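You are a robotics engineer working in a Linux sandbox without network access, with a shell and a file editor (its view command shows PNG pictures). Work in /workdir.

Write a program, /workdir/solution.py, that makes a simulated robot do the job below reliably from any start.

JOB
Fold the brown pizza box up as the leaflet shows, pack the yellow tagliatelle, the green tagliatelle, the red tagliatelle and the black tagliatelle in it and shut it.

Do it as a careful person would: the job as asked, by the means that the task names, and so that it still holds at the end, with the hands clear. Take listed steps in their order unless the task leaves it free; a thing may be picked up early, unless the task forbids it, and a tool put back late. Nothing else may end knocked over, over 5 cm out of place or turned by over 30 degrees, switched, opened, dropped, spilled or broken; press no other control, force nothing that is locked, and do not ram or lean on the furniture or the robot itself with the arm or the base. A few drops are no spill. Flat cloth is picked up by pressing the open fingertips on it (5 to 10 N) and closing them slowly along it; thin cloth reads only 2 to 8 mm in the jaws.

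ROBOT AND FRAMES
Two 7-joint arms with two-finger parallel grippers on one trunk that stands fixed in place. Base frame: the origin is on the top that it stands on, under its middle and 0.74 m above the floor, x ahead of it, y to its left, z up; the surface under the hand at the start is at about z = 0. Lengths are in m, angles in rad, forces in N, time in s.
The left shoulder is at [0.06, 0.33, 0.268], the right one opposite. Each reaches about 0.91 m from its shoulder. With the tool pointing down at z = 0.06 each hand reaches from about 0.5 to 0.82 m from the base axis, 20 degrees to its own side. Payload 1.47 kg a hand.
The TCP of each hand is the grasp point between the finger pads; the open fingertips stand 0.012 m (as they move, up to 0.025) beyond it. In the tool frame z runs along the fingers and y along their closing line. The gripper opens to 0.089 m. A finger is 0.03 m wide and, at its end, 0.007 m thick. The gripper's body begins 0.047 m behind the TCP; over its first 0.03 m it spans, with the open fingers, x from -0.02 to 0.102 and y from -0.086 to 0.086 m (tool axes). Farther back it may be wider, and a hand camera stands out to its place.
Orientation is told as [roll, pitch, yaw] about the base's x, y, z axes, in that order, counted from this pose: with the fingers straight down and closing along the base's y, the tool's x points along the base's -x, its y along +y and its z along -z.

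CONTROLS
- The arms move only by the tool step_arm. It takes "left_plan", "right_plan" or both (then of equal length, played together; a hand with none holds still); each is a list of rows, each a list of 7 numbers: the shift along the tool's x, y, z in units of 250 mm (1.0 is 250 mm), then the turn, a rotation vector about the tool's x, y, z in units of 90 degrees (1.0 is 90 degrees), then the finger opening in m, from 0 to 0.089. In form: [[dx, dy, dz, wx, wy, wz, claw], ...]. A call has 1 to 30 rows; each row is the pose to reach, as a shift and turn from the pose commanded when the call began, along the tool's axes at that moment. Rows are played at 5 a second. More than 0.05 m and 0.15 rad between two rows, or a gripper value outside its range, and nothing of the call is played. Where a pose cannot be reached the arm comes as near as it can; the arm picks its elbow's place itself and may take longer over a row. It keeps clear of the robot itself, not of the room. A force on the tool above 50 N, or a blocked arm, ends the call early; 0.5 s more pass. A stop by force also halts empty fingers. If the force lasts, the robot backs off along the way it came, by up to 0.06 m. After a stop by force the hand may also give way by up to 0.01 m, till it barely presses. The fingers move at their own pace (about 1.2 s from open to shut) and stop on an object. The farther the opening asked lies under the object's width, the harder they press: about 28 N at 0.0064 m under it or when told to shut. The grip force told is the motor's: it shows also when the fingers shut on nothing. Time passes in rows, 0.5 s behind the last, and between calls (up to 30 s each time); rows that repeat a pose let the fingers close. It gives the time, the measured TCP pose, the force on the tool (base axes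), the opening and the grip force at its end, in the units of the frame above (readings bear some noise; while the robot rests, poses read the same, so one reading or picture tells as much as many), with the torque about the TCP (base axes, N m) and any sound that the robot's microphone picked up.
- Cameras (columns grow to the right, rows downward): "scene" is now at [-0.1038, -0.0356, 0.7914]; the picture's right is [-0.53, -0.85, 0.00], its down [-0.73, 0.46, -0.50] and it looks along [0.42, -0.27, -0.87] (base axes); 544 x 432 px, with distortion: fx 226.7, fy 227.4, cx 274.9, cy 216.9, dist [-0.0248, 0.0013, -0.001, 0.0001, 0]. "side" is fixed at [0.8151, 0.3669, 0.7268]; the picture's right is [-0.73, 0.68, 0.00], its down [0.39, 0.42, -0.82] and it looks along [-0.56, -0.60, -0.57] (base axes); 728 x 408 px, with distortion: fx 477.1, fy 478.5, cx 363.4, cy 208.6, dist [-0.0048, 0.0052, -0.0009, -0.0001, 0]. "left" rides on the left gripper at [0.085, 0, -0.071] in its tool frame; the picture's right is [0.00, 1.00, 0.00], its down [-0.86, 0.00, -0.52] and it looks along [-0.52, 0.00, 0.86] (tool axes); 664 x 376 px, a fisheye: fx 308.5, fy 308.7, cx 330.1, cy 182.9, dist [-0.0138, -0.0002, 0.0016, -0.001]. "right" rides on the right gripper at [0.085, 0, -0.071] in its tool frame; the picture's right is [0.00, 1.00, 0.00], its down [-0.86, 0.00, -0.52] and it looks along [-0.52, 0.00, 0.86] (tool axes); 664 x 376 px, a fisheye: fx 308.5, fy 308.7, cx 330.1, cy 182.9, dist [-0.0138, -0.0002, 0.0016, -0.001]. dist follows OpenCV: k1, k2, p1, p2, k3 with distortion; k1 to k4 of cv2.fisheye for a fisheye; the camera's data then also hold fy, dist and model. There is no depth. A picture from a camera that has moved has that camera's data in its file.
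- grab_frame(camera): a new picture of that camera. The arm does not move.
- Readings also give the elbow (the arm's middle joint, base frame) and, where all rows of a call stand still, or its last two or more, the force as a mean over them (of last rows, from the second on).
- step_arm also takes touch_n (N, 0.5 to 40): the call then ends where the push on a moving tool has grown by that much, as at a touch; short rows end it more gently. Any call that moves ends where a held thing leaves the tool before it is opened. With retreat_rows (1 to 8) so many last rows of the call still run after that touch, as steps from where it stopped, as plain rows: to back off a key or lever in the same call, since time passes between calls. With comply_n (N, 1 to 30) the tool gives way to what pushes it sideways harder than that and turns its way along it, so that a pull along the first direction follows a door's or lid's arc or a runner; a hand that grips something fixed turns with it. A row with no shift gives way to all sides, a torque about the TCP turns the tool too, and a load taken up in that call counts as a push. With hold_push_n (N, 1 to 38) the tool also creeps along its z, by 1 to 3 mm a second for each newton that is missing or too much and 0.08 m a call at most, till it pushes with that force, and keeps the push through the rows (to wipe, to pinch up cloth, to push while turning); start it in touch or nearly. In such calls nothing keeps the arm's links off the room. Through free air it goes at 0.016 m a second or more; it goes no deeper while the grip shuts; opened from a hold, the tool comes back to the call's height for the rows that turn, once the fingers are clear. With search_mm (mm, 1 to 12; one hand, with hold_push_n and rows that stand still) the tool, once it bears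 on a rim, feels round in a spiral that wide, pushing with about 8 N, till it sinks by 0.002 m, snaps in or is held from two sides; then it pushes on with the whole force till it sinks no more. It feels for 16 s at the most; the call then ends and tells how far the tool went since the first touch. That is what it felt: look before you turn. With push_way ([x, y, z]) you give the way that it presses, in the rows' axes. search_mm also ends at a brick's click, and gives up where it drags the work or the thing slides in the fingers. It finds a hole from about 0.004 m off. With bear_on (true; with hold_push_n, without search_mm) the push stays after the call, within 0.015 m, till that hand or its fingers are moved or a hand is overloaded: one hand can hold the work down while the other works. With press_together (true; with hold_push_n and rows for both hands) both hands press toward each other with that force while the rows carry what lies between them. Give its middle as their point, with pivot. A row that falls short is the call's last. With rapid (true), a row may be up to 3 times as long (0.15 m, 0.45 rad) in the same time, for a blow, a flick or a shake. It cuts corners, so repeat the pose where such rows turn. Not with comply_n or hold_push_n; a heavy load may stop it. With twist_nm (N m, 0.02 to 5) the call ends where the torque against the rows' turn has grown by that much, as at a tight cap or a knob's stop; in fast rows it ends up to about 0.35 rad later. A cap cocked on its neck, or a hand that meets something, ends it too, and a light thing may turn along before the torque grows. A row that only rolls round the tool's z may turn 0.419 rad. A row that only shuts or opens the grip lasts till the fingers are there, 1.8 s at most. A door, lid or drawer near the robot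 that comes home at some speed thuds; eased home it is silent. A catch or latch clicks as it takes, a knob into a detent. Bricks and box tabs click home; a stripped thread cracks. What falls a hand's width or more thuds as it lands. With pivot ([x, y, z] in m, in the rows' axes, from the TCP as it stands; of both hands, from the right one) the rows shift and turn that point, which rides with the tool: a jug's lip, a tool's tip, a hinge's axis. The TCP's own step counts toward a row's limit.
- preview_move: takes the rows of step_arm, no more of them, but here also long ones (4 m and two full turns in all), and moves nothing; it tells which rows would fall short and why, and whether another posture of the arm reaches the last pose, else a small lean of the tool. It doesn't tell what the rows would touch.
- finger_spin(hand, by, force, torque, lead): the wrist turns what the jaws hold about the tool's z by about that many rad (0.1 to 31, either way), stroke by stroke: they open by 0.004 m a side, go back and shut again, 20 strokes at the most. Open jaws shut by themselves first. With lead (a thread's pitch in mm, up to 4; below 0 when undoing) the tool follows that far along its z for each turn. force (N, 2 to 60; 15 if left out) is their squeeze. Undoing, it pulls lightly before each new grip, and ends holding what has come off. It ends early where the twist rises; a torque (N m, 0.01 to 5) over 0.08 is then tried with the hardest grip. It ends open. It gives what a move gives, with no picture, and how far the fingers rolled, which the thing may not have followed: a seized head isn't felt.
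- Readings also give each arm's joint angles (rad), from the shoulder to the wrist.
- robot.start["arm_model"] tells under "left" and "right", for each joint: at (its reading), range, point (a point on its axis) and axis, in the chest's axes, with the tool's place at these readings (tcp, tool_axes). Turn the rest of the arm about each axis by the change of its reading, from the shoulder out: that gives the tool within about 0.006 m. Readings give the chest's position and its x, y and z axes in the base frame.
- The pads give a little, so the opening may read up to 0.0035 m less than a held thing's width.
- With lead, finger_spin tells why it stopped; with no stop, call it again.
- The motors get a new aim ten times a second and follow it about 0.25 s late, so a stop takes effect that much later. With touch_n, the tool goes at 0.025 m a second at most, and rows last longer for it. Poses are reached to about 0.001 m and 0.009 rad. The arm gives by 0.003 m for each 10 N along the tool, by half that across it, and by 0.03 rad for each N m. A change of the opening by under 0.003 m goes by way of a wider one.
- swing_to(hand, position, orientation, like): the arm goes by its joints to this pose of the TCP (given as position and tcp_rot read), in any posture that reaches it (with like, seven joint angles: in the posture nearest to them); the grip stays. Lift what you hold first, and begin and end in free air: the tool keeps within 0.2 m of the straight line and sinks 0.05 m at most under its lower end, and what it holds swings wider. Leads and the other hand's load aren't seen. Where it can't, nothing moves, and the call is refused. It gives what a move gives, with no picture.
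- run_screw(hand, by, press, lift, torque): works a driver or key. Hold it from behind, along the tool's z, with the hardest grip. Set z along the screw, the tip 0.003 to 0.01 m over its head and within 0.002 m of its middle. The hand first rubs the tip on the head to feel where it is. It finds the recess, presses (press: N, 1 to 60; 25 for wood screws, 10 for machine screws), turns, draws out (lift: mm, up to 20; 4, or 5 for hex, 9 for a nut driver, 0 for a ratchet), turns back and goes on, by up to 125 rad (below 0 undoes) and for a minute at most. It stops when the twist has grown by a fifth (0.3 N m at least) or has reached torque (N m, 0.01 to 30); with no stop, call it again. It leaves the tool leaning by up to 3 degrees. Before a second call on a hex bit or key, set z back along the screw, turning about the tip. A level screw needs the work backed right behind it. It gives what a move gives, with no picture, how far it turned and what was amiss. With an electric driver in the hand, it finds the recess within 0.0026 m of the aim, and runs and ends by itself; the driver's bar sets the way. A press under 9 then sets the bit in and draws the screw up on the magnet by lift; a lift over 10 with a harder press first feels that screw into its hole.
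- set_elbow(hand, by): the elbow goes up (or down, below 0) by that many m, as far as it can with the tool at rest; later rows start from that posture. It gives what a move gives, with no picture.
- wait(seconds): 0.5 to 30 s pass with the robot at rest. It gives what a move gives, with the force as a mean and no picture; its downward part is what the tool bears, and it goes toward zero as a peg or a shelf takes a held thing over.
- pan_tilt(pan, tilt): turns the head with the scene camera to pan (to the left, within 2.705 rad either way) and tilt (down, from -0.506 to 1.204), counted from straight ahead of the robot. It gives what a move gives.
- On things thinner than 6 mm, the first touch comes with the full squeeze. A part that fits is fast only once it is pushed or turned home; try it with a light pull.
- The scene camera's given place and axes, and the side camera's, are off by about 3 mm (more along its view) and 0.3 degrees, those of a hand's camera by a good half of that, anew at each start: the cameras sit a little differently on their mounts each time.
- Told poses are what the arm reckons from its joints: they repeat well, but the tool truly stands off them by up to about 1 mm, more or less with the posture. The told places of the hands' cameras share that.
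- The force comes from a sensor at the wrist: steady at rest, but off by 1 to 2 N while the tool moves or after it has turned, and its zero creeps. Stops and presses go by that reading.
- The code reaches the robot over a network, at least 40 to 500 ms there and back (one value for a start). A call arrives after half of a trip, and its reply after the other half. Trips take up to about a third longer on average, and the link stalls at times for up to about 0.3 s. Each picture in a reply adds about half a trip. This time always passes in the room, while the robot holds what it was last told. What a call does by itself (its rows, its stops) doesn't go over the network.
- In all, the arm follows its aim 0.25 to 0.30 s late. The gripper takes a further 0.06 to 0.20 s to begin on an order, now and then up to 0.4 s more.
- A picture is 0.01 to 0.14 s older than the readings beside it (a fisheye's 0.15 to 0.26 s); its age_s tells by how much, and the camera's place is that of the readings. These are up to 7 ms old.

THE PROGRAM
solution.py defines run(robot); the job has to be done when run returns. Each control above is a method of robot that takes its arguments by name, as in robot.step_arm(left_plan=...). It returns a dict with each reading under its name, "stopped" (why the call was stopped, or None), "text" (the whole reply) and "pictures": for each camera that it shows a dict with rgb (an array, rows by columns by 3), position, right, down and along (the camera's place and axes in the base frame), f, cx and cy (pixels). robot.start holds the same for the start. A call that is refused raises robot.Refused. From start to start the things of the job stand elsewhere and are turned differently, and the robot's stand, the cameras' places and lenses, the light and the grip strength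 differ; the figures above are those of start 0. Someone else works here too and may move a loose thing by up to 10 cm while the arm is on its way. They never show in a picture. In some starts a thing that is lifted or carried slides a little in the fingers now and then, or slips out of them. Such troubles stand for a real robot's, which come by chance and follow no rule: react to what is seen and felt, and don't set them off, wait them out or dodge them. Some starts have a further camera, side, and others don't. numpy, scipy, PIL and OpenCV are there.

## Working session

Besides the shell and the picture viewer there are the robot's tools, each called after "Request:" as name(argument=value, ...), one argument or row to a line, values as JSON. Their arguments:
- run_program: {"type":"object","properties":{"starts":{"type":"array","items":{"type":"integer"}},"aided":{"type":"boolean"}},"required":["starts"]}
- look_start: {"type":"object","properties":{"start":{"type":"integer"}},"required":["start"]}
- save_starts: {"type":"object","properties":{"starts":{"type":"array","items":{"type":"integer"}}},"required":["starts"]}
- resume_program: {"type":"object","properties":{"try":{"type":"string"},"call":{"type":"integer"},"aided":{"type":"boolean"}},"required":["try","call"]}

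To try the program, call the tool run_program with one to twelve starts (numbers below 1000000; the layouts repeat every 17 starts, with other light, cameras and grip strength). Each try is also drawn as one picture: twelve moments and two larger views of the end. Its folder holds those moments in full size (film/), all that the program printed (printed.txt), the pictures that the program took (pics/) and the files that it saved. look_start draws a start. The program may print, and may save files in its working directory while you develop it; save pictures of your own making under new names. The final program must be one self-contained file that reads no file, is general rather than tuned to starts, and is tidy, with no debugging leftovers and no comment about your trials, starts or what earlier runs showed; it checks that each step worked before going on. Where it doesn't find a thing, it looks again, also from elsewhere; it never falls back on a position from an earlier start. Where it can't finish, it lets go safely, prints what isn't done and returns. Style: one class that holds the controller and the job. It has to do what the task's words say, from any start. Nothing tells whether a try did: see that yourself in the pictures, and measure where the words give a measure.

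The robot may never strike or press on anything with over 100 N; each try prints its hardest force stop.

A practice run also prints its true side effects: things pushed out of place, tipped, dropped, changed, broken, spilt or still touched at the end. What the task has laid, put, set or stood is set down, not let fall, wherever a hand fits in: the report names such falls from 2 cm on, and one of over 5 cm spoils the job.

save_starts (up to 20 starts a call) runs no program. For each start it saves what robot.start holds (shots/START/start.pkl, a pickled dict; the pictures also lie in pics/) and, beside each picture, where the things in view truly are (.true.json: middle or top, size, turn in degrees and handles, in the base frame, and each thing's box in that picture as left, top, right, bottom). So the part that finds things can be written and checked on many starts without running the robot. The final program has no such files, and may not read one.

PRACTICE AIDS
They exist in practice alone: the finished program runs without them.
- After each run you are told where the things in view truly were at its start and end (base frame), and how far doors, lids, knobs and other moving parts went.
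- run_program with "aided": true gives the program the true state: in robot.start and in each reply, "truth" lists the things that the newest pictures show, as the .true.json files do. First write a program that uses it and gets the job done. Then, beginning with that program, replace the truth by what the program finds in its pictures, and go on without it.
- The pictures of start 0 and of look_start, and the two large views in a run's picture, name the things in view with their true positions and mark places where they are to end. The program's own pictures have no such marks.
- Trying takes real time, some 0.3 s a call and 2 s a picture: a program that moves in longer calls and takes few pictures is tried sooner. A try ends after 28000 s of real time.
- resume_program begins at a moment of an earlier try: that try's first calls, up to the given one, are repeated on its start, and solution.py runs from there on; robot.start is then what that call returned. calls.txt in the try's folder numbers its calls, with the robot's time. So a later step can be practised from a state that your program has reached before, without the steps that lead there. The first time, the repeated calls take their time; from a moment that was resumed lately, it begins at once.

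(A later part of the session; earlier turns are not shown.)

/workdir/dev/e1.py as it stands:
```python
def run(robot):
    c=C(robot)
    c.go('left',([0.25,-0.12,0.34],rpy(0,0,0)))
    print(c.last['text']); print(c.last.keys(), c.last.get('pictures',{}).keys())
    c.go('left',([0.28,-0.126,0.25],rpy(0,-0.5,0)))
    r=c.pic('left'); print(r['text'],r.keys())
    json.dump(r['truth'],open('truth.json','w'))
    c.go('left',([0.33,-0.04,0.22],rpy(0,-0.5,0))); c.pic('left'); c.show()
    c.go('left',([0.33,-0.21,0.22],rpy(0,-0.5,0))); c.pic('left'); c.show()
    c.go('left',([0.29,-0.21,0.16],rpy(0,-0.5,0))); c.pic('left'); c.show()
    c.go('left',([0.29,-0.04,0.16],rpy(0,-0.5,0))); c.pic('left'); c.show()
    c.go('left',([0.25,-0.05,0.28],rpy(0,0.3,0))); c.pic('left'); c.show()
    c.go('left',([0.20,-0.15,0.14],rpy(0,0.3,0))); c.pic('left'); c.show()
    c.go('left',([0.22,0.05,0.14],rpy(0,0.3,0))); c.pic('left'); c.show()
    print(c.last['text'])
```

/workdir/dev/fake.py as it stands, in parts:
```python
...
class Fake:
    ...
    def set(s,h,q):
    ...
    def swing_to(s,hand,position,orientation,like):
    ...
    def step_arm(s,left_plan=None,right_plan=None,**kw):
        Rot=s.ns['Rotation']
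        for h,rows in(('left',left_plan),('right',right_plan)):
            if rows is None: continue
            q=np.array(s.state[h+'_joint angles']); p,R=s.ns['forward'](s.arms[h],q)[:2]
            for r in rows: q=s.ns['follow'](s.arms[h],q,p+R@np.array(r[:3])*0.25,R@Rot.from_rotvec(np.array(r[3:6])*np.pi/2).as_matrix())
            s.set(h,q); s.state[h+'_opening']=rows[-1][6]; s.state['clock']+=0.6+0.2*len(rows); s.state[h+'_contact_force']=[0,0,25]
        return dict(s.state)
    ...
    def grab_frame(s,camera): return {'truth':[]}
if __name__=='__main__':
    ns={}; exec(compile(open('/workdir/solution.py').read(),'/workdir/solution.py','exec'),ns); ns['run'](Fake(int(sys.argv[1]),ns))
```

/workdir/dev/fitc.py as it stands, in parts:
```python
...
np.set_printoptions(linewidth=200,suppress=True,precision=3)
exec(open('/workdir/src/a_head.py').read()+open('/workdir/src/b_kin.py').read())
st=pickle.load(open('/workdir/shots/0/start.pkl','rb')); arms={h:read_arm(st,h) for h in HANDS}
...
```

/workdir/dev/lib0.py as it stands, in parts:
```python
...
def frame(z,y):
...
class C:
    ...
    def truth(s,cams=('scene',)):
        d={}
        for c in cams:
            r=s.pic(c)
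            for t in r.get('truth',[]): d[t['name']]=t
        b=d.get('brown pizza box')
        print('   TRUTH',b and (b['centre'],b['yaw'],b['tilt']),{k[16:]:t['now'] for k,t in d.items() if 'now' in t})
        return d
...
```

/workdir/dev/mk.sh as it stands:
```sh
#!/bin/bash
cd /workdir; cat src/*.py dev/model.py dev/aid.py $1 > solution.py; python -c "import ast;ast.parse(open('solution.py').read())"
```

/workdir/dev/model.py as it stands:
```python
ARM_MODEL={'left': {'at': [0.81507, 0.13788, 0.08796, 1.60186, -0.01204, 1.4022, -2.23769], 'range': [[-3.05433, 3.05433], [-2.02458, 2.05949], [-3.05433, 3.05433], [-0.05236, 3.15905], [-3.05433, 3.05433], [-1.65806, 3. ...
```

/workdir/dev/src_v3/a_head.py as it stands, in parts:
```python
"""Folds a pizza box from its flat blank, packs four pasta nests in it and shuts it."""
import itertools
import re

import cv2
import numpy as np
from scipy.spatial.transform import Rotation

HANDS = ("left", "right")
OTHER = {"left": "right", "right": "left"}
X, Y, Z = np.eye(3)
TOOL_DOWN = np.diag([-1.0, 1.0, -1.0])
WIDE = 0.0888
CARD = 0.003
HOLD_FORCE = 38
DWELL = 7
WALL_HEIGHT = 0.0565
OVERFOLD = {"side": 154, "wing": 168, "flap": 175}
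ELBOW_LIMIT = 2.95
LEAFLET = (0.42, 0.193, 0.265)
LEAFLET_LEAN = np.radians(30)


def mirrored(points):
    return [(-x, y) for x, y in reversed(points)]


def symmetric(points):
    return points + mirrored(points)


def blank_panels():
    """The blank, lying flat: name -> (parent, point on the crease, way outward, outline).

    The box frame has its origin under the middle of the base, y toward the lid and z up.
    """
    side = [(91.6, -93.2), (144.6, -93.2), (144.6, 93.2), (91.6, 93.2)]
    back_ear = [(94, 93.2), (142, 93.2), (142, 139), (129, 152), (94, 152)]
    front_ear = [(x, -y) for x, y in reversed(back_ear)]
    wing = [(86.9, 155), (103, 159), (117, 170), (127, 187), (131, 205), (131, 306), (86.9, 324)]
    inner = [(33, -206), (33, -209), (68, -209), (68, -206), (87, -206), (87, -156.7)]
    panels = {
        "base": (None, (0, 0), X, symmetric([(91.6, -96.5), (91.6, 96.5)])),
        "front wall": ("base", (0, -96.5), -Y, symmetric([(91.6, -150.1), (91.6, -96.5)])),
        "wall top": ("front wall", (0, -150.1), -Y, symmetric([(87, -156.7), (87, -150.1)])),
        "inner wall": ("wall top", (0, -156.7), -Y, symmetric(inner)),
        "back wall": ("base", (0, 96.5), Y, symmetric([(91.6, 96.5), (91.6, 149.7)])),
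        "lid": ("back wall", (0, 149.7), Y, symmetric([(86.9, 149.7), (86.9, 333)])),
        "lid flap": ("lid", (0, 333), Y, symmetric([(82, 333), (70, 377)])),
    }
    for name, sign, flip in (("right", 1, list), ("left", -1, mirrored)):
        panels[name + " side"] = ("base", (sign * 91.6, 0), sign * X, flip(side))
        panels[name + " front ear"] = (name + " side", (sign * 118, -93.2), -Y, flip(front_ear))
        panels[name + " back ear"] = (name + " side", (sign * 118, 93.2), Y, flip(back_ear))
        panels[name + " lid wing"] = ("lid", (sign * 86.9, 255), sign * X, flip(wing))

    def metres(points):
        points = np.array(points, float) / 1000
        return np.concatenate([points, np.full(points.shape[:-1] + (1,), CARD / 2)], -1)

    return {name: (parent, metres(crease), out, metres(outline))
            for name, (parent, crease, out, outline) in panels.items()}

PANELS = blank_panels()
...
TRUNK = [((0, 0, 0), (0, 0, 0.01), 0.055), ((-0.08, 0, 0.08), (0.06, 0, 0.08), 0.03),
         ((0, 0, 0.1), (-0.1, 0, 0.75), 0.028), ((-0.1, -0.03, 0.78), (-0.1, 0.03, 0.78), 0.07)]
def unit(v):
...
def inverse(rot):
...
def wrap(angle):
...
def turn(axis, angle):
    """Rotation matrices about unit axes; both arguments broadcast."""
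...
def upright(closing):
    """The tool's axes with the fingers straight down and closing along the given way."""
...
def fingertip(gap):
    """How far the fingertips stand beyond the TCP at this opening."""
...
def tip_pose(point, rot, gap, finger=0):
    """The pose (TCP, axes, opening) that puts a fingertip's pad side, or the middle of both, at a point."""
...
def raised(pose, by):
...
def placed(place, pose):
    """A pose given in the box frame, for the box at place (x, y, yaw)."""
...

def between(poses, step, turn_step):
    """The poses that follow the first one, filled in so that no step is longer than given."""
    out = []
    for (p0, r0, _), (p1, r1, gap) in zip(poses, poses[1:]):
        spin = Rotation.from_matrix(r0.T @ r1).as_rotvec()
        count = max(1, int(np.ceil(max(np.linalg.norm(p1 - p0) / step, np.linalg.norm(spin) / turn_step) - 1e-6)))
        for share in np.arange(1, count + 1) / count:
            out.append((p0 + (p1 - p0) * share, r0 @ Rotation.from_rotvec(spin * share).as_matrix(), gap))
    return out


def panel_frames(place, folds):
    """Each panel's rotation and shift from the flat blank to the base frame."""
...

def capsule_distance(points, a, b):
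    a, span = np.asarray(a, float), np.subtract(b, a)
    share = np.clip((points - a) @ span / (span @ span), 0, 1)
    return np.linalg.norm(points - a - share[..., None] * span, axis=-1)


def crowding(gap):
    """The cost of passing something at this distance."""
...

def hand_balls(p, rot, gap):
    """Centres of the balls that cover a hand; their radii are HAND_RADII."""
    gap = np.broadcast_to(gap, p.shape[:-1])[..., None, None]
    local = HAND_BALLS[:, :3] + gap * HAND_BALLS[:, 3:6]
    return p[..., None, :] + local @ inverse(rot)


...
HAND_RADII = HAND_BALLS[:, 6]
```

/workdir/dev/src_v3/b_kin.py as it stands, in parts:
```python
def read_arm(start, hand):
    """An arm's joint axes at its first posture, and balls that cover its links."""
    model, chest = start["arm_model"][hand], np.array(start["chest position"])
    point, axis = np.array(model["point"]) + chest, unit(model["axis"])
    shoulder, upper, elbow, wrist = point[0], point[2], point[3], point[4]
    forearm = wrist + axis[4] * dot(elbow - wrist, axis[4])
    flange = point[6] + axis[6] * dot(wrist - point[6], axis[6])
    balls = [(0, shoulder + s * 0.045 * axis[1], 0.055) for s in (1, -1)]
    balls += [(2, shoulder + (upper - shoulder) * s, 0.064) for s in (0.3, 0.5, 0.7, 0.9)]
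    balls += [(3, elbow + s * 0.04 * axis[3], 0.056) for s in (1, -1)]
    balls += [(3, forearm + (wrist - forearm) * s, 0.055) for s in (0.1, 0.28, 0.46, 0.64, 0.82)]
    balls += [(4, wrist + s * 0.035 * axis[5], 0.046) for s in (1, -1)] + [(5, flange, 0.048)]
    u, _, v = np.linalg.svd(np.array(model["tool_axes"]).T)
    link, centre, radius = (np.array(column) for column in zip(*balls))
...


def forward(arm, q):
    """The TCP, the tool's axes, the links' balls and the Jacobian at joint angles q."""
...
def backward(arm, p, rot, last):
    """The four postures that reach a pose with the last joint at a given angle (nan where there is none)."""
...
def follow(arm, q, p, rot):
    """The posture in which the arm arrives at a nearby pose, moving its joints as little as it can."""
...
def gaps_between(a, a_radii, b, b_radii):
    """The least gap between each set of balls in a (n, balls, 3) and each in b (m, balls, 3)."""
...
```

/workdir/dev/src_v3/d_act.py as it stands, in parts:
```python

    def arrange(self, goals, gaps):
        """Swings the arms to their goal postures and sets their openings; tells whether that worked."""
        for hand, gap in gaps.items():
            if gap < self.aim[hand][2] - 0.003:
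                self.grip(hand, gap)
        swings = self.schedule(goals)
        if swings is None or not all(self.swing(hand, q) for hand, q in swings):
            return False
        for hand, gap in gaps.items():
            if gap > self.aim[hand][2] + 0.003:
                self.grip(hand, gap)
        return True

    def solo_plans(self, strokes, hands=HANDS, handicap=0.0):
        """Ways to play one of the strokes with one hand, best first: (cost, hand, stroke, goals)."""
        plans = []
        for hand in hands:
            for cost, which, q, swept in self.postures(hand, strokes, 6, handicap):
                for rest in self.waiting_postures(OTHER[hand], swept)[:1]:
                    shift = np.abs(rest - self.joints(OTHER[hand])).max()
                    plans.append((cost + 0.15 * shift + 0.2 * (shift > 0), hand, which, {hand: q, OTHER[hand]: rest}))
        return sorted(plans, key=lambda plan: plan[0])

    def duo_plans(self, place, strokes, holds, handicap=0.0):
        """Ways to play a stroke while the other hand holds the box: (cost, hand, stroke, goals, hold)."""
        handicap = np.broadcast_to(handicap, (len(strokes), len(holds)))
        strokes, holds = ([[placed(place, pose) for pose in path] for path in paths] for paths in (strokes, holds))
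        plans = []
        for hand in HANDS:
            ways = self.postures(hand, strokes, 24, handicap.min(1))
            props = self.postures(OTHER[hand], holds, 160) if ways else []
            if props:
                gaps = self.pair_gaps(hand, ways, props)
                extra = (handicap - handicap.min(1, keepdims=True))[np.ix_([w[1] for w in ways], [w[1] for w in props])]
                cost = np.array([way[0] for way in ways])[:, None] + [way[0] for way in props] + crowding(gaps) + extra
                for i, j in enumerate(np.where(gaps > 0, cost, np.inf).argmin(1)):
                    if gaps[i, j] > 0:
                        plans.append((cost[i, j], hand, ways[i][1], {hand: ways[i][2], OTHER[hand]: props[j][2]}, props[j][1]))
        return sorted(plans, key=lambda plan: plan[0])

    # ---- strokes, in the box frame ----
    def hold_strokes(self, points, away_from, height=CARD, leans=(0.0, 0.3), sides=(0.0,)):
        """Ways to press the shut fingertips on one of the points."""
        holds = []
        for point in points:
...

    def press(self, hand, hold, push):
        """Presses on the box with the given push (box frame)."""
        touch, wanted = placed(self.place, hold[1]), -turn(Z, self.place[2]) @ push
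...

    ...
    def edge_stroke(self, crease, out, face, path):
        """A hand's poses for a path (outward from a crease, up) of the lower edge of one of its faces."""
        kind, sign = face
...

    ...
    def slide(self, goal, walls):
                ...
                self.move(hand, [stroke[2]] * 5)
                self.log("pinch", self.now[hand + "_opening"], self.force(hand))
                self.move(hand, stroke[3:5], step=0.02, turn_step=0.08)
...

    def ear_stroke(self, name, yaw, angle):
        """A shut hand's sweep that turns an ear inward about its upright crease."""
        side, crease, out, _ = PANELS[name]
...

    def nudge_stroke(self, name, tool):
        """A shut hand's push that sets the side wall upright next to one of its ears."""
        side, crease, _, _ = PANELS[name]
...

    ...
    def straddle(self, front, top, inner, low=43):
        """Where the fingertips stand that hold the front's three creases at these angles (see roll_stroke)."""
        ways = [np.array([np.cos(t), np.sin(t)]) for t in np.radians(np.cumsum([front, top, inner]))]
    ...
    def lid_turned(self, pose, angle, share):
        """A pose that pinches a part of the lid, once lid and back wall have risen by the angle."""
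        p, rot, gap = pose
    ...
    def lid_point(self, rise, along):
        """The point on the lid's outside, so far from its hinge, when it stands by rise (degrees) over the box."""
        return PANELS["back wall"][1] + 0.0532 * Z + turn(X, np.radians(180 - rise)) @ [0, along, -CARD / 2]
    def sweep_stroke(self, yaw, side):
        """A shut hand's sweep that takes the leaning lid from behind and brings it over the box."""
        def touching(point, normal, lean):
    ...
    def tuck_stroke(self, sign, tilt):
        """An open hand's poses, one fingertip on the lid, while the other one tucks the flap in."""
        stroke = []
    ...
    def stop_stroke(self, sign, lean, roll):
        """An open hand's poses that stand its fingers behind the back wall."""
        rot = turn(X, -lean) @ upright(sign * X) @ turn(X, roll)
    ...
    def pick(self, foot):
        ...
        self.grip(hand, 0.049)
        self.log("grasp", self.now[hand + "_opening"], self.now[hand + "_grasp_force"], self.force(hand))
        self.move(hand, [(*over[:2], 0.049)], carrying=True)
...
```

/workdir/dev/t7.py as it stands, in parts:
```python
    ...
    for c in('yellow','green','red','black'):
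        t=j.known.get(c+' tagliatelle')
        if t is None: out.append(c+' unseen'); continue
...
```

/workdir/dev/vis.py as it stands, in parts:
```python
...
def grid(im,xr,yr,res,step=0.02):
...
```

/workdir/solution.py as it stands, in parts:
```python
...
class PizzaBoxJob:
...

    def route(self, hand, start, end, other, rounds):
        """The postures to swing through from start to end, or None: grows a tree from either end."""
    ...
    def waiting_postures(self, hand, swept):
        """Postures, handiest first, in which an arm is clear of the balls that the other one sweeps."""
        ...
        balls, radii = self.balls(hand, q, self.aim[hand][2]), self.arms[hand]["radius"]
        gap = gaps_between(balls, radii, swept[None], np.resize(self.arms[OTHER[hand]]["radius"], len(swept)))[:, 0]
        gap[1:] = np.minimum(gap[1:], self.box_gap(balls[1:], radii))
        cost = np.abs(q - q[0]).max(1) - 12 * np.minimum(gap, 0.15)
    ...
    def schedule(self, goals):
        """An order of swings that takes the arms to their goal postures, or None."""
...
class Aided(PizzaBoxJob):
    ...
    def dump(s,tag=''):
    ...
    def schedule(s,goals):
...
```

```bash
cd /workdir; python - <<'EOF'
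import re
s=open('src/a_head.py').read()
head=s[:s.index('def mirrored')]
new='''"""Folds a pizza box from its flat blank, packs four pasta nests in it and shuts it.

Lengths are in m. A pose is (TCP, tool axes, opening), a place on the table is (x, y, yaw), and the
box's folds are in degrees from flat. The box frame has its origin under the middle of the base,
y toward the lid and z up.
"""
import itertools
import re
from collections import namedtuple

import cv2
import numpy as np
from scipy import ndimage, sparse
from scipy.spatial.transform import Rotation

HANDS = ("left", "right")
OTHER = {"left": "right", "right": "left"}
X, Y, Z = np.eye(3)
HOME = np.zeros(3)
TOOL_DOWN = np.diag([-1.0, 1.0, -1.0])
WIDE = 0.0888
ELBOW_LIMIT = 2.95

CARD = 0.003
WALL_HEIGHT = 0.0565
HOLD_FORCE = 38
DWELL = 7
# Card springs back, so each kind of flap is bent to the first angle in order to rest at the second.
BENDS = {"side": (155, 87), "ear": (163, 84), "wing": (160, 91), "flap": (115, 66)}
STAGES = (("right side", "left side"),
          ("right front ear", "right back ear", "left back ear", "left front ear"),
          ("inner wall",),
          ("right lid wing", "left lid wing", "lid flap"),
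          ("back wall",),
          ("lid",))
NEST_SPOTS = {"yellow": (0.039, 0.037), "green": (-0.039, 0.037), "red": (0.039, -0.037), "black": (-0.039, -0.037)}
LEAFLET = (0.42, 0.193, 0.265)
LEAFLET_LEAN = np.radians(30)

# The map of the table top.
CELL = 0.01
MAP = np.stack(np.meshgrid(np.arange(-75, 105) * CELL, np.arange(-100, 100) * CELL, 0.0, indexing="ij"), -1)[:, :, 0]

# One hand plays one of the strokes while the other presses with one of the holds. The sequels are the
# strokes that either plays afterwards, and the sweep is where the card passes.
Task = namedtuple("Task", "strokes holds push sweep handicap sequels", defaults=(0.0, ()))
Plan = namedtuple("Plan", "cost hand stroke goals hold", defaults=(None,))
Way = namedtuple("Way", "cost stroke posture balls")


class Hitch(Exception):
    """A step could not be carried through."""


'''
s=new+s[len(head):]
s=s.replace('''    """The blank, lying flat: name -> (parent, point on the crease, way outward, outline).

    The box frame has its origin under the middle of the base, y toward the lid and z up.
    """''','''    """The blank, lying flat: name -> (parent, point on the crease, way outward, outline)."""''')
s=s.replace('''def between(''','''def seen_from(place, points):
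    """Points of the base frame in the frame of a place."""
    return (points - [place[0], place[1], 0]) @ turn(Z, place[2])


def between(''')
s=s.replace('''def capsule_distance(''','''def outlines(place, folds):
    """Each panel's corners in the base frame."""
    return {name: PANELS[name][3] @ rot.T + shift for name, (rot, shift) in panel_frames(place, folds).items()}


def subdivided(outline, step):
    """Points along a closed outline, at most a step apart."""
    return np.vstack([np.linspace(a, b, int(np.linalg.norm(b - a) / step) + 1, endpoint=False)
                      for a, b in zip(outline, np.roll(outline, -1, 0))])


def box_gap(place, folds, points, radii, level=0.0):
    """The gap from each set of balls to a level over the table and to the panels that stand up."""
    distance = points[..., 2] - level
    for name, (rot, shift) in panel_frames(place, folds).items():
        outline = PANELS[name][3]
        if (outline @ rot.T + shift)[:, 2].max() > 0.015:
            local = (points - shift) @ rot
            outside = local - np.clip(local, outline.min(0), outline.max(0))
            distance = np.minimum(distance, np.linalg.norm(outside, axis=-1))
    return (distance - radii).min(-1)


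def leaflet_distance(place, points):
    """The distance to the wedge that the leaflet and its stand take up."""
    across, deep, high = np.moveaxis(seen_from(place, points), -1, 0)
    deep = deep + LEAFLET[1] / 2
    face = high * np.sin(LEAFLET_LEAN) - deep * np.cos(LEAFLET_LEAN)
    out = np.stack([np.abs(across) - LEAFLET[0] / 2, np.maximum(face, -deep),
                    np.maximum(high - LEAFLET[2], deep - LEAFLET[1])])
    return np.maximum(np.linalg.norm(np.maximum(out[:2], 0), axis=0) + np.minimum(out[:2].max(0), 0), out[2])


def sample(grid, points, cell=CELL):
    """Values at the given points of a grid that begins at the map's corner."""
    index = np.moveaxis((points - MAP[0, 0]) / cell, -1, 0)[:grid.ndim]
    return ndimage.map_coordinates(grid, index.reshape(grid.ndim, -1), order=1, mode="nearest").reshape(index.shape[1:])


def capsule_distance(''')
open('src/a_head.py','w').write(s)
EOF
cat > src/c_core.py <<'EOF'


class PizzaBoxJob:
    """Drives both arms: looks, plans their postures, folds the box, packs it and shuts it."""

    def __init__(self, robot):
        self.robot = robot
        self.now = robot.start
        self.arms = {hand: read_arm(robot.start, hand) for hand in HANDS}
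        self.aim = {hand: self.pose(hand) for hand in HANDS}
        self.vias = {}
        self.heard = ""
        self.place = self.leaflet = self.table = self.clutter = self.room = None
        self.folds = dict.fromkeys(PANELS, 0.0)
        self.nests = {}
        self.done = []

    # ---- readings and plain moves ----

    def pose(self, hand):
        rot = Rotation.from_euler("xyz", self.now[hand + "_tcp_rot"]).as_matrix() @ TOOL_DOWN
        return np.array(self.now[hand + "_position"]), rot, float(np.clip(self.now[hand + "_opening"], 0, WIDE))

    def joints(self, hand):
        return np.array(self.now[hand + "_joint angles"])

    def force(self, hand):
        return np.array(self.now[hand + "_contact_force"])

    def try_move(self, hand, poses, step=0.04, turn_step=0.14, **options):
        """Plays a path of poses with one hand; tells whether it ran to its end."""
        path = between([self.aim[hand], *poses], step, turn_step)
        while path:
            p0, r0, _ = self.aim[hand]
            part = path[:30]
            rows = [[*(r0.T @ (p - p0) / 0.25).tolist(),
                     *(Rotation.from_matrix(r0.T @ rot).as_rotvec() / (np.pi / 2)).tolist(), float(gap)]
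                    for p, rot, gap in part]
            self.now = self.robot.step_arm(**{hand + "_plan": rows}, **options)
            self.heard += self.now["text"]
            stopped = self.now["stopped"] or ""
            if not stopped and "out of reach" not in self.now["text"]:
                self.aim[hand], path = part[-1], path[30:]
                continue
            self.log("STOP", hand, stopped, [line for line in self.now["text"].split("\n") if "reach" in line], self.force(hand))
            row = re.search(r"row (\d+)", stopped)
            row = min(int(row[1]), len(part)) if row else len(part)
            self.aim[hand] = (*self.pose(hand)[:2], part[row - 1][2])
            if "left the tool" not in stopped:
                return False
            path = between([self.aim[hand], *path[row - 1:]], step * 1.01, turn_step * 1.01)
        return True

    def move(self, hand, poses, **options):
        if not self.try_move(hand, poses, **options):
            raise Hitch(f"the {hand} arm was stopped")

    def shift(self, hand, by, **options):
        self.move(hand, [(self.aim[hand][0] + by, *self.aim[hand][1:])], **options)

    def grip(self, hand, gap):
        self.try_move(hand, [(*self.aim[hand][:2], gap)])

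    def wait(self, seconds):
        self.now = self.robot.wait(seconds=seconds)

    def swing(self, hand, q, halvings=2):
        """Takes an arm to a posture by its joints, in shorter stretches where the robot refuses a long one."""
        p, rot = forward(self.arms[hand], q)[:2]
        angles = Rotation.from_matrix(rot @ TOOL_DOWN).as_euler("xyz")
        try:
            self.now = self.robot.swing_to(hand=hand, position=p.tolist(), orientation=angles.tolist(), like=q.tolist())
        except self.robot.Refused:
            self.log("REFUSED", hand, halvings, self.joints(hand), q, self.joints(OTHER[hand]))
            return halvings > 0 and all(self.swing(hand, via, halvings - 1) for via in ((self.joints(hand) + q) / 2, q))
        self.aim[hand] = (*(self.pose(hand)[:2] if self.now["stopped"] else (p, rot)), self.aim[hand][2])
        self.log("SWING", hand, self.now["stopped"], self.joints(hand) - q, self.force(hand), when=self.now["stopped"] or np.abs(self.joints(hand) - q).max() > 0.15)
        return not self.now["stopped"]

    def retreat(self):
        """Lets go of the card and takes both hands up out of the box."""
        for hand in HANDS:
            if self.now[hand + "_grasp_force"] > 2 and self.now[hand + "_opening"] > 0.002:
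                self.grip(hand, min(self.now[hand + "_opening"] + 0.015, WIDE))
            p, rot, gap = self.aim[hand]
            rise = 0.11 - (p + rot[:, 2] * fingertip(gap))[2]
            if rise > 0.01:
                self.try_move(hand, [raised(self.aim[hand], 0.01), raised(self.aim[hand], rise)], step=0.02)

    # ---- keeping clear ----

    def fixed_distance(self, points):
        """The distance to the camera mast and the arms' columns."""
        columns = [(arm["point"][0] * [1, 1, 0], arm["point"][0], 0.07) for arm in self.arms.values()]
        return np.min([capsule_distance(points, a, b) - radius for a, b, radius in TRUNK + columns], 0)

    def wall_distance(self, points):
        """The distance to the wall at the table's left end."""
        return self.table[4] + 0.02 - seen_from(self.table, points)[..., 1]

    def map_room(self):
        points = MAP[::2, ::2, None] + np.arange(42)[:, None] * 2 * CELL * Z
        self.room = np.min([self.fixed_distance(points), self.wall_distance(points),
                            leaflet_distance(self.leaflet, points)], 0)

    def room_gap(self, points, radii):
        """The gap from each set of balls to the leaflet, the wall, the camera mast and the arms' columns."""
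        return (sample(self.room, points, 2 * CELL) - radii).min(-1)

    def balls(self, hand, q, gap):
        p, rot, links, _ = forward(self.arms[hand], q)
        return np.concatenate([links, hand_balls(p, rot, gap)], -2)

    def arm_gap(self, hand, balls):
        """The gap from an arm to the room and to its own upper parts."""
        radii = self.arms[hand]["radius"]
        gap = self.room_gap(balls[..., 4:, :], radii[4:])
        gap = np.minimum(gap, (self.wall_distance(balls[..., 2:4, :]) - radii[2:4]).min(-1))
        inner = np.linalg.norm(balls[..., :5, None, :] - balls[..., None, 13:, :], axis=-1)
        return np.minimum(gap, (inner - radii[:5, None] - radii[13:]).min((-1, -2)) - 0.012)

    def joint_room(self, hand, q):
        low, high = self.arms[hand]["range"].T
        return np.minimum(q - low, high - q).min(-1)

    def postures(self, hand, strokes, keep=40, handicap=0.0):
        """The best ways for an arm to play any one of several paths, each with the balls that it sweeps."""
        arm = self.arms[hand]
        keys = np.unique(np.linspace(0, len(strokes[0]) - 1, 8).round().astype(int))
        p, rot, gap = (np.array([[stroke[k][i] for k in keys] for stroke in strokes]) for i in range(3))
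        handicap = np.broadcast_to(handicap, len(strokes))
        able = np.flatnonzero(self.room_gap(hand_balls(p, rot, gap), HAND_RADII).min(1) > 0)
        q = backward(arm, p[able, 0, None], rot[able, 0, None], np.linspace(-2.85, 2.85, 20))
        which = np.broadcast_to(able[:, None], q.shape[:-1]).ravel()
        q = q.reshape(-1, 7)
        good = (self.joint_room(hand, q) > 0.1) & (np.abs(q[:, 1]) < 1.25) & (np.abs(q[:, 2]) < 1.9)
        which, q = which[good], q[good]
        if not len(which):
            return []
        oddness = (0.15 * np.abs(q - self.joints(hand)).max(1) + 0.8 * (np.cos(q[:, 4]) < 0) + 0.15 * q[:, 2] ** 2
                   + handicap[which])
        order = fairly_ranked(oddness + 0.3 * np.abs(np.sin(q[:, 4])), which)[:max(500, 4 * keep)]
        which, oddness, path = which[order], oddness[order], [q[order]]
        for k in range(1, len(keys)):
            path.append(follow(arm, path[-1], p[which, k], rot[which, k]))
        path = np.stack(path, 1)
        tcp, axes, links, _ = forward(arm, path)
        balls = np.concatenate([links, hand_balls(tcp, axes, gap[which])], -2)
        clear, room = self.arm_gap(hand, balls).min(1), self.joint_room(hand, path).min(1)
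        good = (clear > 0) & (room > 0.08) & (np.linalg.norm(tcp - p[which], axis=-1).max(1) < 0.002)
        straight_wrist = np.maximum(0, 0.3 - np.abs(path[:, :, 5]).min(1)) + 0.3 * (np.ptp(np.sign(path[:, :, 5]), axis=1) > 0)
        cost = (oddness + crowding(clear) + 4 * np.maximum(0, 0.25 - room) + 2.5 * straight_wrist
                + 0.15 * np.abs(np.diff(path, axis=1)).max(2).sum(1) + 0.3 * np.abs(np.sin(path[:, :, 4])).mean(1))
        order = np.flatnonzero(good)[fairly_ranked(cost[good], which[good])][:keep]
        return [Way(cost[k], which[k], path[k, 0], balls[k].reshape(-1, 3)) for k in order]

    def pair_gaps(self, hand, balls, other_balls):
        """The gaps between each set of balls that one arm sweeps and each that the other one sweeps."""
        a, b = np.array(balls), np.array(other_balls)
        return gaps_between(a, np.resize(self.arms[hand]["radius"], a.shape[1]),
                            b, np.resize(self.arms[OTHER[hand]]["radius"], b.shape[1]))

    def posture_gap(self, hand, q, other):
        """The gap from an arm in each posture q to everything, while the other arm stands at other."""
        balls, radii = self.balls(hand, q, self.aim[hand][2]), self.arms[hand]["radius"]
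        apart = self.pair_gaps(hand, balls.reshape(-1, len(radii), 3), [self.balls(OTHER[hand], other, self.aim[OTHER[hand]][2])])
        gap = np.minimum(self.arm_gap(hand, balls), box_gap(self.place, self.folds, balls, radii, 0.03) - 0.005)
        return np.minimum(gap, apart.reshape(gap.shape))

    def can_swing(self, hand, start, end, other):
        """Tells for pairs of postures whether the joints may go straight from one to the other."""
        start, end = np.broadcast_arrays(np.atleast_2d(start), np.atleast_2d(end))
        share = np.linspace(0, 1, 16)
        q = start[:, None] + (end - start)[:, None] * share[:, None]
        gap, tcp = self.posture_gap(hand, q, other), forward(self.arms[hand], q)[0]
        allowed = np.minimum(gap[:, :1] + 0.1 * share, gap[:, -1:] + 0.1 * (1 - share)) - 0.002
        stray = np.linalg.norm(tcp - tcp[:, :1] - (tcp[:, -1:] - tcp[:, :1]) * share[:, None], axis=-1).max(1)
        sink = np.minimum(tcp[:, 0, 2], tcp[:, -1, 2]) - tcp[..., 2].min(1)
        return (stray < 0.18) & (sink < 0.04) & (gap >= np.minimum(allowed, 0.015)).all(1)

    def via_postures(self, hand):
        """Postures in free air that a swing may pass through, the most natural ones first."""
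        if hand not in self.vias:
            shoulder, rng = self.arms[hand]["point"][0], np.random.default_rng(1)
            inward, strokes = -np.sign(shoulder[1]), []
            for _ in range(110):
                reach, bearing = rng.uniform(0.22, 0.45), inward * rng.uniform(-0.7, 1.3)
                point = shoulder * [1, 1, 0] + [reach * np.cos(bearing), reach * np.sin(bearing), rng.uniform(0.14, 0.38)]
                strokes.append([(point, turn(Z, rng.uniform(-np.pi, np.pi)) @ TOOL_DOWN, WIDE)])
            q = np.array([way.posture for way in self.postures(hand, strokes, keep=10000)])
            q = q[self.arm_gap(hand, self.balls(hand, q, WIDE)) > 0.025]
            oddness = np.abs(q[:, 2]) + np.abs(q[:, 4])
            chosen, apart = [], np.full(len(q), 10.0)
            for _ in range(120):
                chosen.append(np.argmax(apart / (1 + oddness)))
                apart = np.minimum(apart, np.linalg.norm(q - q[chosen[-1]], axis=1))
            self.vias[hand] = q[chosen]
        return self.vias[hand]

EOF
python - <<'EOF'
s=open('/workdir/dev/src_v3/c_core.py').read()
r=s[s.index('    def route('):]
r=r.replace('''        gap = gaps_between(balls, radii, swept[None], np.resize(self.arms[OTHER[hand]]["radius"], len(swept)))[:, 0]
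        gap[1:] = np.minimum(gap[1:], self.box_gap(balls[1:], radii))''','''        gap = self.pair_gaps(hand, balls, [swept])[:, 0]
        gap[1:] = np.minimum(gap[1:], box_gap(self.place, self.folds, balls[1:], radii))''')
r+='''
    def arrange(self, goals, gaps):
        """Swings the arms to their goal postures and sets their openings; tells whether that worked."""
        for hand, gap in gaps.items():
            if gap < self.aim[hand][2] - 0.003:
                self.grip(hand, gap)
        swings = self.schedule(goals)
        self.log("NO ROUTE", when=swings is None)
        if swings is None or not all(self.swing(hand, q) for hand, q in swings):
            return False
        for hand, gap in gaps.items():
            if gap > self.aim[hand][2] + 0.003:
                self.grip(hand, gap)
        return True

    def solo_plans(self, strokes, hands=HANDS, handicap=0.0):
        """Plans, best first, to play one of the strokes with one hand while the other one keeps out of the way."""
        plans = []
        for hand in hands:
            for way in self.postures(hand, strokes, 6, handicap):
                for rest in self.waiting_postures(OTHER[hand], way.balls)[:1]:
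                    shift = np.abs(rest - self.joints(OTHER[hand])).max()
                    plans.append(Plan(way.cost + 0.15 * shift + 0.2 * (shift > 0), hand, way.stroke,
                                      {hand: way.posture, OTHER[hand]: rest}))
        return sorted(plans, key=lambda plan: plan.cost)

    def duo_plans(self, place, task):
        """Plans, best first, for both hands to do a task on the box at a place."""
        def there(paths):
            return [[placed(place, pose) for pose in path] for path in paths]

        sweep = self.sweep_cost(place, task)
        if sweep == np.inf:
            return []
        handicap = np.broadcast_to(task.handicap, (len(task.strokes), len(task.holds)))
        strokes, holds, plans = there(task.strokes), there(task.holds), []
        for hand in HANDS:
            ways = self.postures(hand, strokes, 24, handicap.min(1))
            props = self.postures(OTHER[hand], holds, 120) if ways else []
            if not props:
                continue
            sequels = sum(min((way.cost for way in self.postures(player, there(paths), 1)), default=np.inf)
                          for player, paths in zip((hand, OTHER[hand]), task.sequels))
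            gaps = self.pair_gaps(hand, [way.balls for way in ways], [way.balls for way in props])
            cost = (handicap - handicap.min(1, keepdims=True))[np.ix_([w.stroke for w in ways], [w.stroke for w in props])]
            cost += np.add.outer([way.cost for way in ways], [way.cost for way in props]) + sweep + 0.6 * sequels
            cost = np.where(gaps > 0, cost + crowding(gaps), np.inf)
            plans += [Plan(cost[i, j], hand, ways[i].stroke, {hand: ways[i].posture, OTHER[hand]: props[j].posture},
                           props[j].stroke) for i, j in enumerate(cost.argmin(1)) if cost[i, j] < np.inf]
        return sorted(plans, key=lambda plan: plan.cost)
'''
open('/workdir/src/c_core.py','a').write(r)
s=open('/workdir/src/a_head.py').read()
s=s.replace('''def hand_balls(''','''def fairly_ranked(costs, groups):
    """The order of some costs, in which no group takes all the first ranks."""
    order = np.lexsort((costs, groups))
    rank = np.arange(len(order)) - np.searchsorted(groups[order], groups[order])
    return order[np.argsort(costs[order] + 0.15 * rank)]


def hand_balls(''')
open('/workdir/src/a_head.py','w').write(s)
EOF
rm src/d_act.py
cat > src/d_place.py <<'EOF'

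    # ---- finding room for the box ----

    def sweep_cost(self, places, task):
        """The cost of the card's passing near the room, and of the fingers' passing near loose things."""
        places = np.asarray(places)
        rot, shift = inverse(turn(Z, places[..., 2])), places[..., None, :] * [1, 1, 0]
        gap = self.room_gap(task.sweep @ rot + shift, 0.0)
        tips = np.array([stroke[1][0] for stroke in task.strokes[::3]])
        loose = sample(self.clutter, tips @ rot + shift).min(-1) - 0.015
        return np.where(gap > 0.002, 0.4 * crowding(gap) + 0.5 * crowding(np.maximum(loose, -0.01)), np.inf)

    def rough_costs(self, places, task):
        """A quick estimate of what a task costs at each of many places."""
        def reach(paths):
            spine = np.array([[[p + rot[:, 2] * depth for depth in (0.01, -0.08, -0.27)]
                               for p, rot, _ in (path[k] for k in np.linspace(1, len(path) - 1, 4).astype(int))]
                              for path in paths])
            spine = spine[np.unique((spine[:, :, 2] / 0.05).round().reshape(len(spine), -1), axis=0, return_index=True)[1]]
            spine = spine[::len(spine) // 16 + 1]
            points = (spine.reshape(-1, 3) @ inverse(turn(Z, places[:, 2])) + places[:, None] * [1, 1, 0]).reshape(-1, *spine.shape)
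            gap = self.room_gap(points, np.array([0.02, 0.055, 0.06])).min(2)
            costs = {}
            for hand, arm in self.arms.items():
                way = points[..., 2, :2] - arm["point"][0, :2]
                stretch = np.interp(np.linalg.norm(way, axis=-1), [0.13, 0.19, 0.27, 0.34, 0.6, 0.66, 0.72],
                                    [6, 1.4, 0.9, 0.2, 0.3, 1, 6])
                cost = stretch.max(2) + crowding(gap) + 3 * (gap < 0)
                costs[hand] = cost.min(1), points[np.arange(len(places)), cost.argmin(1), :, 2, 1].mean(1)
            return costs

        work, hold, *sequels = (reach(paths) for paths in (task.strokes, task.holds, *task.sequels))
        totals = []
        for hand, leftward in zip(HANDS, (1, -1)):
            crossing = np.maximum(0, 0.08 - leftward * (work[hand][1] - hold[OTHER[hand]][1]))
            totals.append(work[hand][0] + hold[OTHER[hand]][0] + 6 * crossing
                          + sum(0.6 * sequel[player][0] for sequel, player in zip(sequels, (hand, OTHER[hand]))))
        return np.minimum(*totals) + self.sweep_cost(places, task)

    def chart(self, turns):
        """A grid of places for the box (yaw, x, y), and for each how much the card there is in something's way."""
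        loose = np.min([self.clutter, leaflet_distance(self.leaflet, MAP), self.wall_distance(MAP)], 0)
        inside = (self.table[3:] - np.abs(seen_from(self.table, MAP)[..., :2])).min(-1)
        trouble = np.clip(1 - loose / 0.02, 0, 1) ** 3 + 0.015 * (self.fixed_distance(MAP) < 0) + 0.003 * (inside < 0)
        offset = ((self.place[:2] - MAP[0, 0, :2]) / CELL).round().astype(int) % 2
        cells = np.s_[offset[0]::2, offset[1]::2]
        places, hits = [], []
        for yaw in self.place[2] + 2 * np.pi * np.arange(turns) / turns:
            shape = np.zeros((81, 81), np.uint8)
            for outline in outlines((0, 0, yaw), self.folds).values():
                cv2.fillPoly(shape, [(16 * (outline[:, 1::-1] / CELL + 40)).round().astype(np.int32)], 1, shift=4)
            hits.append((cv2.filter2D(trouble, -1, shape.astype(float)) + 5 * (inside < 0.07))[cells])
            places.append(MAP[cells] + yaw * Z)
        return np.array(places), np.maximum(hits, 0)

    def slide_paths(self, places, hits):
        """The effort of sliding the box to each charted place, and a function that gives the path to one."""
        node = np.arange(hits.size).reshape(hits.shape)
        start = np.linalg.norm(places[0, ..., :2] - self.place[:2], axis=-1).argmin()
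        toll = np.maximum(hits - hits.flat[start], 0)
        pairs = [(node[:, :-1], node[:, 1:], 0.02), (node[:, :, :-1], node[:, :, 1:], 0.02), (node, np.roll(node, 1, 0), 0.035)]
        a, b, length = (np.concatenate([np.broadcast_to(pair[k], pair[0].shape).ravel() for pair in pairs]) for k in range(3))
        graph = sparse.csr_matrix((length * (1 + 3 * (toll.flat[a] + toll.flat[b])), (a, b)), (hits.size,) * 2)
        effort, before = sparse.csgraph.dijkstra(graph, False, start, True)

        def straightened(cells):
            line = np.linspace(cells[0], cells[-1], len(cells))
            tolls = [ndimage.map_coordinates(toll, path.T, order=1, mode="grid-wrap").sum() for path in (line, cells)]
            if len(cells) < 3 or tolls[0] < 1.2 * tolls[1] + 0.5:
                return [cells[-1]]
            return straightened(cells[:len(cells) // 2 + 1]) + straightened(cells[len(cells) // 2:])

        def path_to(goal):
            nodes = [goal]
            while nodes[-1] != start:
                nodes.append(before[nodes[-1]])
            cells = np.array(np.unravel_index(nodes[::-1], hits.shape), float).T
            cells[:, 0] = np.unwrap(cells[:, 0], period=len(hits))
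            corners = np.array(straightened(cells))
            steps = [2 * CELL, 2 * CELL, 2 * np.pi / len(hits)]
            return np.vstack([self.place, places[0, 0, 0] + corners[:, [1, 2, 0]] * steps])

        return effort, path_to

    def better_path(self, tasks, later, cost_here):
        """A path to a place where one of the tasks is easier than here, or None. Later tasks count a little."""
        places, hits = self.chart(36 if self.walls() else 1)
        effort, path_to = self.slide_paths(places, hits)
        places, extra = places.reshape(-1, 3), (1.2 if self.walls() else 3) * effort + 0.6 * hits.ravel()
        near = np.flatnonzero(extra < extra.min() + 3)
        near = np.r_[effort.argmin(), np.random.default_rng(len(self.heard)).permutation(near)[:4000]]
        rough = np.array([self.rough_costs(places[near], task) for task in tasks])
        rest = np.minimum(rough, 4)
        extra = extra[near] + 0.5 * (rest.sum(0) - rest.min(0)) / max(len(tasks) - 1, 1) ** 0.5
        extra += sum(0.3 * np.minimum(self.rough_costs(places[near], task), 4) / len(later) ** 0.5 for task in later)
        score, best, goal = rough.min(0) + extra, cost_here + extra[0] - 0.7, None
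        for attempt in range(24):
            k = score.argmin()
            if score[k] == np.inf or attempt >= 8 and best < extra.min() + 6:
                break
            plans = self.duo_plans(places[near[k]], tasks[rough[:, k].argmin()])
            self.trace("candidate", places[near[k]] * [1, 1, 57.3], rough[:, k], extra[k], plans[0].cost if plans else None)
            if plans and plans[0].cost + extra[k] < best:
                best, goal = plans[0].cost + extra[k], near[k]
            apart = places[near] - places[near[k]]
            apart = np.hypot(np.linalg.norm(apart[:, :2], axis=1), 0.2 * wrap(apart[:, 2]))
            score += 0.6 * np.exp(-(apart / 0.06) ** 2)
            score[k] = np.inf
        return None if goal is None or goal == near[0] else path_to(goal)

    def make_room(self, names, later):
        """Moves the box till one of the named steps can be done well; gives that step, its task and its plans."""
        for attempt in range(8):
            tasks = [self.task(name, self.folds) for name in names]
            order = np.argsort([self.rough_costs(self.place[None], task)[0] for task in tasks])
            options = []
            for k in order[:2]:
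                plans = self.duo_plans(self.place, tasks[k])
                options.append((plans[0].cost if plans else np.inf, names[k], tasks[k], plans))
            cost, name, task, plans = min(options, key=lambda option: option[0])
            self.trace("here", name, round(cost, 2))
            if cost < EASY + 0.6 * len(task.sequels) + 0.4 * attempt:
                break
            folds = {**self.folds, **{key: angle for name in names for key, angle in RESTS[name].items()}}
            path = self.better_path(tasks, [self.task(name, folds) for name in later], cost)
            if path is None:
                break
            (self.slide if self.walls() else self.drag)(path)
            self.look("moved")
        return name, task, plans

    def walls(self):
        """Where the box can be taken hold of: points on its standing walls, each with the way outward."""
        grips = []
        for name, offsets in (("right side", (-0.05, 0, 0.05)), ("left side", (-0.05, 0, 0.05)), ("front wall", (0,)),
                              ("right lid wing", (0,)), ("left lid wing", (0,))):
            if self.folds[name] > 70 and ("lid" not in name or self.folds["back wall"] < 5):
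                _, crease, out, _ = PANELS[name]
                point = crease + offsets[0] * 0 - 0.0033 * out * (name == "front wall")
                grips += [(point * [1, 1, 0] + offset * np.cross(Z, out), out) for offset in offsets]
        return grips

    def slide(self, path):
        """Takes the box by one of its standing walls and slides it as far along a path as one grip allows."""
        along = np.r_[0, np.cumsum(np.linalg.norm(np.diff(path, axis=0) * [1, 1, 0.2], axis=1))]
        depth, gap = (0.036, 0.03) if self.folds["back wall"] > 5 else (0.02, 0.044)
        grips = [(tip_pose(point + (depth + 0.015 * abs(np.sin(tilt))) * Z, upright(sign * out) @ turn(Y, tilt), 0.0), tilt)
                 for (point, out), sign, tilt in itertools.product(self.walls(), (1, -1), (0, -0.35, 0.35))]
        for share, limit in ((1, 2.2), (0.65, 2.5), (0.4, 3), (1, 5), (0.2, np.inf)):
            marks = np.linspace(0, share * along[-1], int(share * along[-1] / 0.015) + 2)
            places = np.transpose([np.interp(marks, along, column) for column in path.T])
            keys = places[np.linspace(0, len(places) - 1, 6).round().astype(int)]
            strokes = [[raised(placed(keys[0], (*shut[:2], gap)), 0.075), *(placed(key, shut) for key in keys),
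                        raised(placed(keys[-1], (*shut[:2], gap)), 0.075)] for shut, _ in grips]
            room = np.array([box_gap(HOME, self.folds, hand_balls(*shut[:2], gap)[4:], HAND_RADII[4:]) for shut, _ in grips])
            handicap = np.abs([tilt for _, tilt in grips]) - 100 * np.minimum(room + 0.005, 0)
            for plan in self.solo_plans(strokes, HANDS, handicap)[:3]:
                if plan.cost < limit and self.arrange(plan.goals, {plan.hand: gap}):
                    self.log("slide", round(plan.cost, 2), plan.hand, share, places[-1] * [1, 1, 57.3], len(path) - 1)
                    if self.stayed("slide"):
                        self.pull(plan.hand, grips[plan.stroke][0], gap, places)
                    return
        raise Hitch("no hand gets at a wall to move the box")

    def pull(self, hand, shut, gap, places):
        self.move(hand, [placed(self.place, (*shut[:2], gap))], step=0.025)
        self.grip(hand, 0.0)
        if self.now[hand + "_opening"] < 0.0008:
            raise Hitch("the fingers missed the wall")
        error, fading = self.place - places[0], np.linspace(1, 0, len(places))[:, None]
        self.move(hand, [placed(place, shut) for place in (places + error * fading)[1:]], step=0.02, turn_step=0.1)
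        self.place = places[-1].copy()
        self.grip(hand, gap)
        self.shift(hand, 0.075 * Z)

    def drag(self, path):
        """Presses the fingertips on the flat blank and draws it along the first leg of a path."""
        way = (path[1] - path[0]) * [1, 1, 0]
        way *= min(1, 0.13 / np.linalg.norm(way))
        stride = way * DRAG_SLIP + 0.008 * unit(way)
        holds = self.hold_strokes([(0, 0), (0, 0.06), (0, 0.12), (0, 0.2)], -Y, self.folds, leans=(0,), sides=(-0.3, 0, 0.3))
        strokes = [[placed(self.place + share * stride, pose) for share, pose in ((0, over), (0, touch), (1, touch), (1, over))]
                   for over, touch in holds]
        for plan in self.solo_plans(strokes, HANDS, [3 * abs(touch[0][1] - 0.06) for _, touch in holds])[:4]:
            if self.arrange(plan.goals, {plan.hand: 0.0}):
                self.log("drag", round(plan.cost, 2), plan.hand, (self.place + way) * [1, 1, 57.3])
                if self.stayed("drag"):
                    self.press(plan.hand, holds[plan.stroke], -25 * Z)
                    self.shift(plan.hand, stride, step=0.01)
                    self.place = self.place + way
                    self.shift(plan.hand, 0.012 * Z, step=0.006)
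                    self.shift(plan.hand, 0.085 * Z)
                return
        raise Hitch("no hand gets at the blank to move it")

    def stayed(self, tag):
        """Looks once more from where the hands hover; tells whether the box is still where it was planned for."""
        before = self.place.copy()
        self.look("before " + tag)
        return np.linalg.norm((self.place - before) * [1, 1, 0.3]) < 0.015
EOF
sed -i 's/                point = crease + offsets\[0\] \* 0 - 0.0033/                point = crease - 0.0033/' src/d_place.py
cat > src/e_act.py <<'EOF'

    # ---- holding the box down ----

    def hold_strokes(self, points, away_from, folds, height=CARD, leans=(0.0, 0.3), sides=(0.0,)):
        """Ways to press the shut fingertips on one of the points."""
        touches = []
        for point in points:
            point = np.array([*point, height])
            away = unit((point - away_from) * [1, 1, 0])
            for lean, side, yaw in itertools.product(leans, sides, np.arange(6) * np.pi / 3):
                rot = turn(np.cross(Z, away), lean) @ turn(away, side) @ upright(turn(Z, yaw) @ away)
                touches.append(tip_pose(point + Z * (np.abs(rot[2, :2]) @ [0.013, 0.006]), rot, 0.0))
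        balls = hand_balls(*(np.array(column) for column in zip(*touches)))
        clear = box_gap(HOME, folds, balls[:, 2:], HAND_RADII[2:]) > 0.003
        return [[raised(touch, 0.085), touch] for touch, good in zip(touches, clear) if good]

    def press(self, hand, hold, push):
        """Presses on the box with the given push (box frame)."""
        touch, wanted = placed(self.place, hold[1]), -turn(Z, self.place[2]) @ push
        self.move(hand, [raised(touch, 0.008)])
        self.move(hand, [raised(touch, push[2] / 7000)], step=0.007)
        for _ in range(5):
            error = self.force(hand) - wanted
            if np.linalg.norm(error) < max(0.13 * np.linalg.norm(wanted), 3):
                break
            self.shift(hand, np.clip(error / 3000, -0.005, 0.005))
        self.trace("press", hand, self.force(hand))
        if self.force(hand)[2] < wanted[2] / 2:
            raise Hitch("the holding hand found nothing to press on")

    def ease(self, hand):
        """Takes back the push of a holding hand, without rubbing it over the card."""
        rest = self.pose(hand)
        self.move(hand, [raised((rest[0], *self.aim[hand][1:]), -0.002)])

    def let_go(self, hand):
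        self.ease(hand)
        self.move(hand, [raised(self.aim[hand], 0.006), raised(self.aim[hand], 0.088)])

    # ---- the steps' tasks ----

    def task(self, name, folds):
        """The choices for one step, on a box that is folded as given."""
        kind = {"inner wall": self.roll_task, "back wall": self.lift_task, "lid": self.shut_task}
        strokes, holds, push, *more = kind.get(name, self.ear_task if "ear" in name else self.flap_task)(name, folds)
        passed = {"back wall": 90} if name in ("back wall", "lid") else RESTS[name]
        stages = [{**folds, **{key: share * angle for key, angle in passed.items()}} for share in (0.3, 0.6, 1)]
        sweep = np.vstack([subdivided(outline, 0.05) for stage in stages for outline in outlines(HOME, stage).values()])
        sweep = sweep[sweep[:, 2] > 0.02]
        return Task(strokes, holds, push, sweep[np.unique((sweep / 0.035).round(), axis=0, return_index=True)[1]], *more)

    def do_step(self, name, task, plans):
        """Brings the hands over the box, presses it down with one and does the step with the other."""
        for plan in plans[:4]:
            if self.arrange(plan.goals, {plan.hand: task.strokes[plan.stroke][0][2], OTHER[plan.hand]: 0.0}):
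                break
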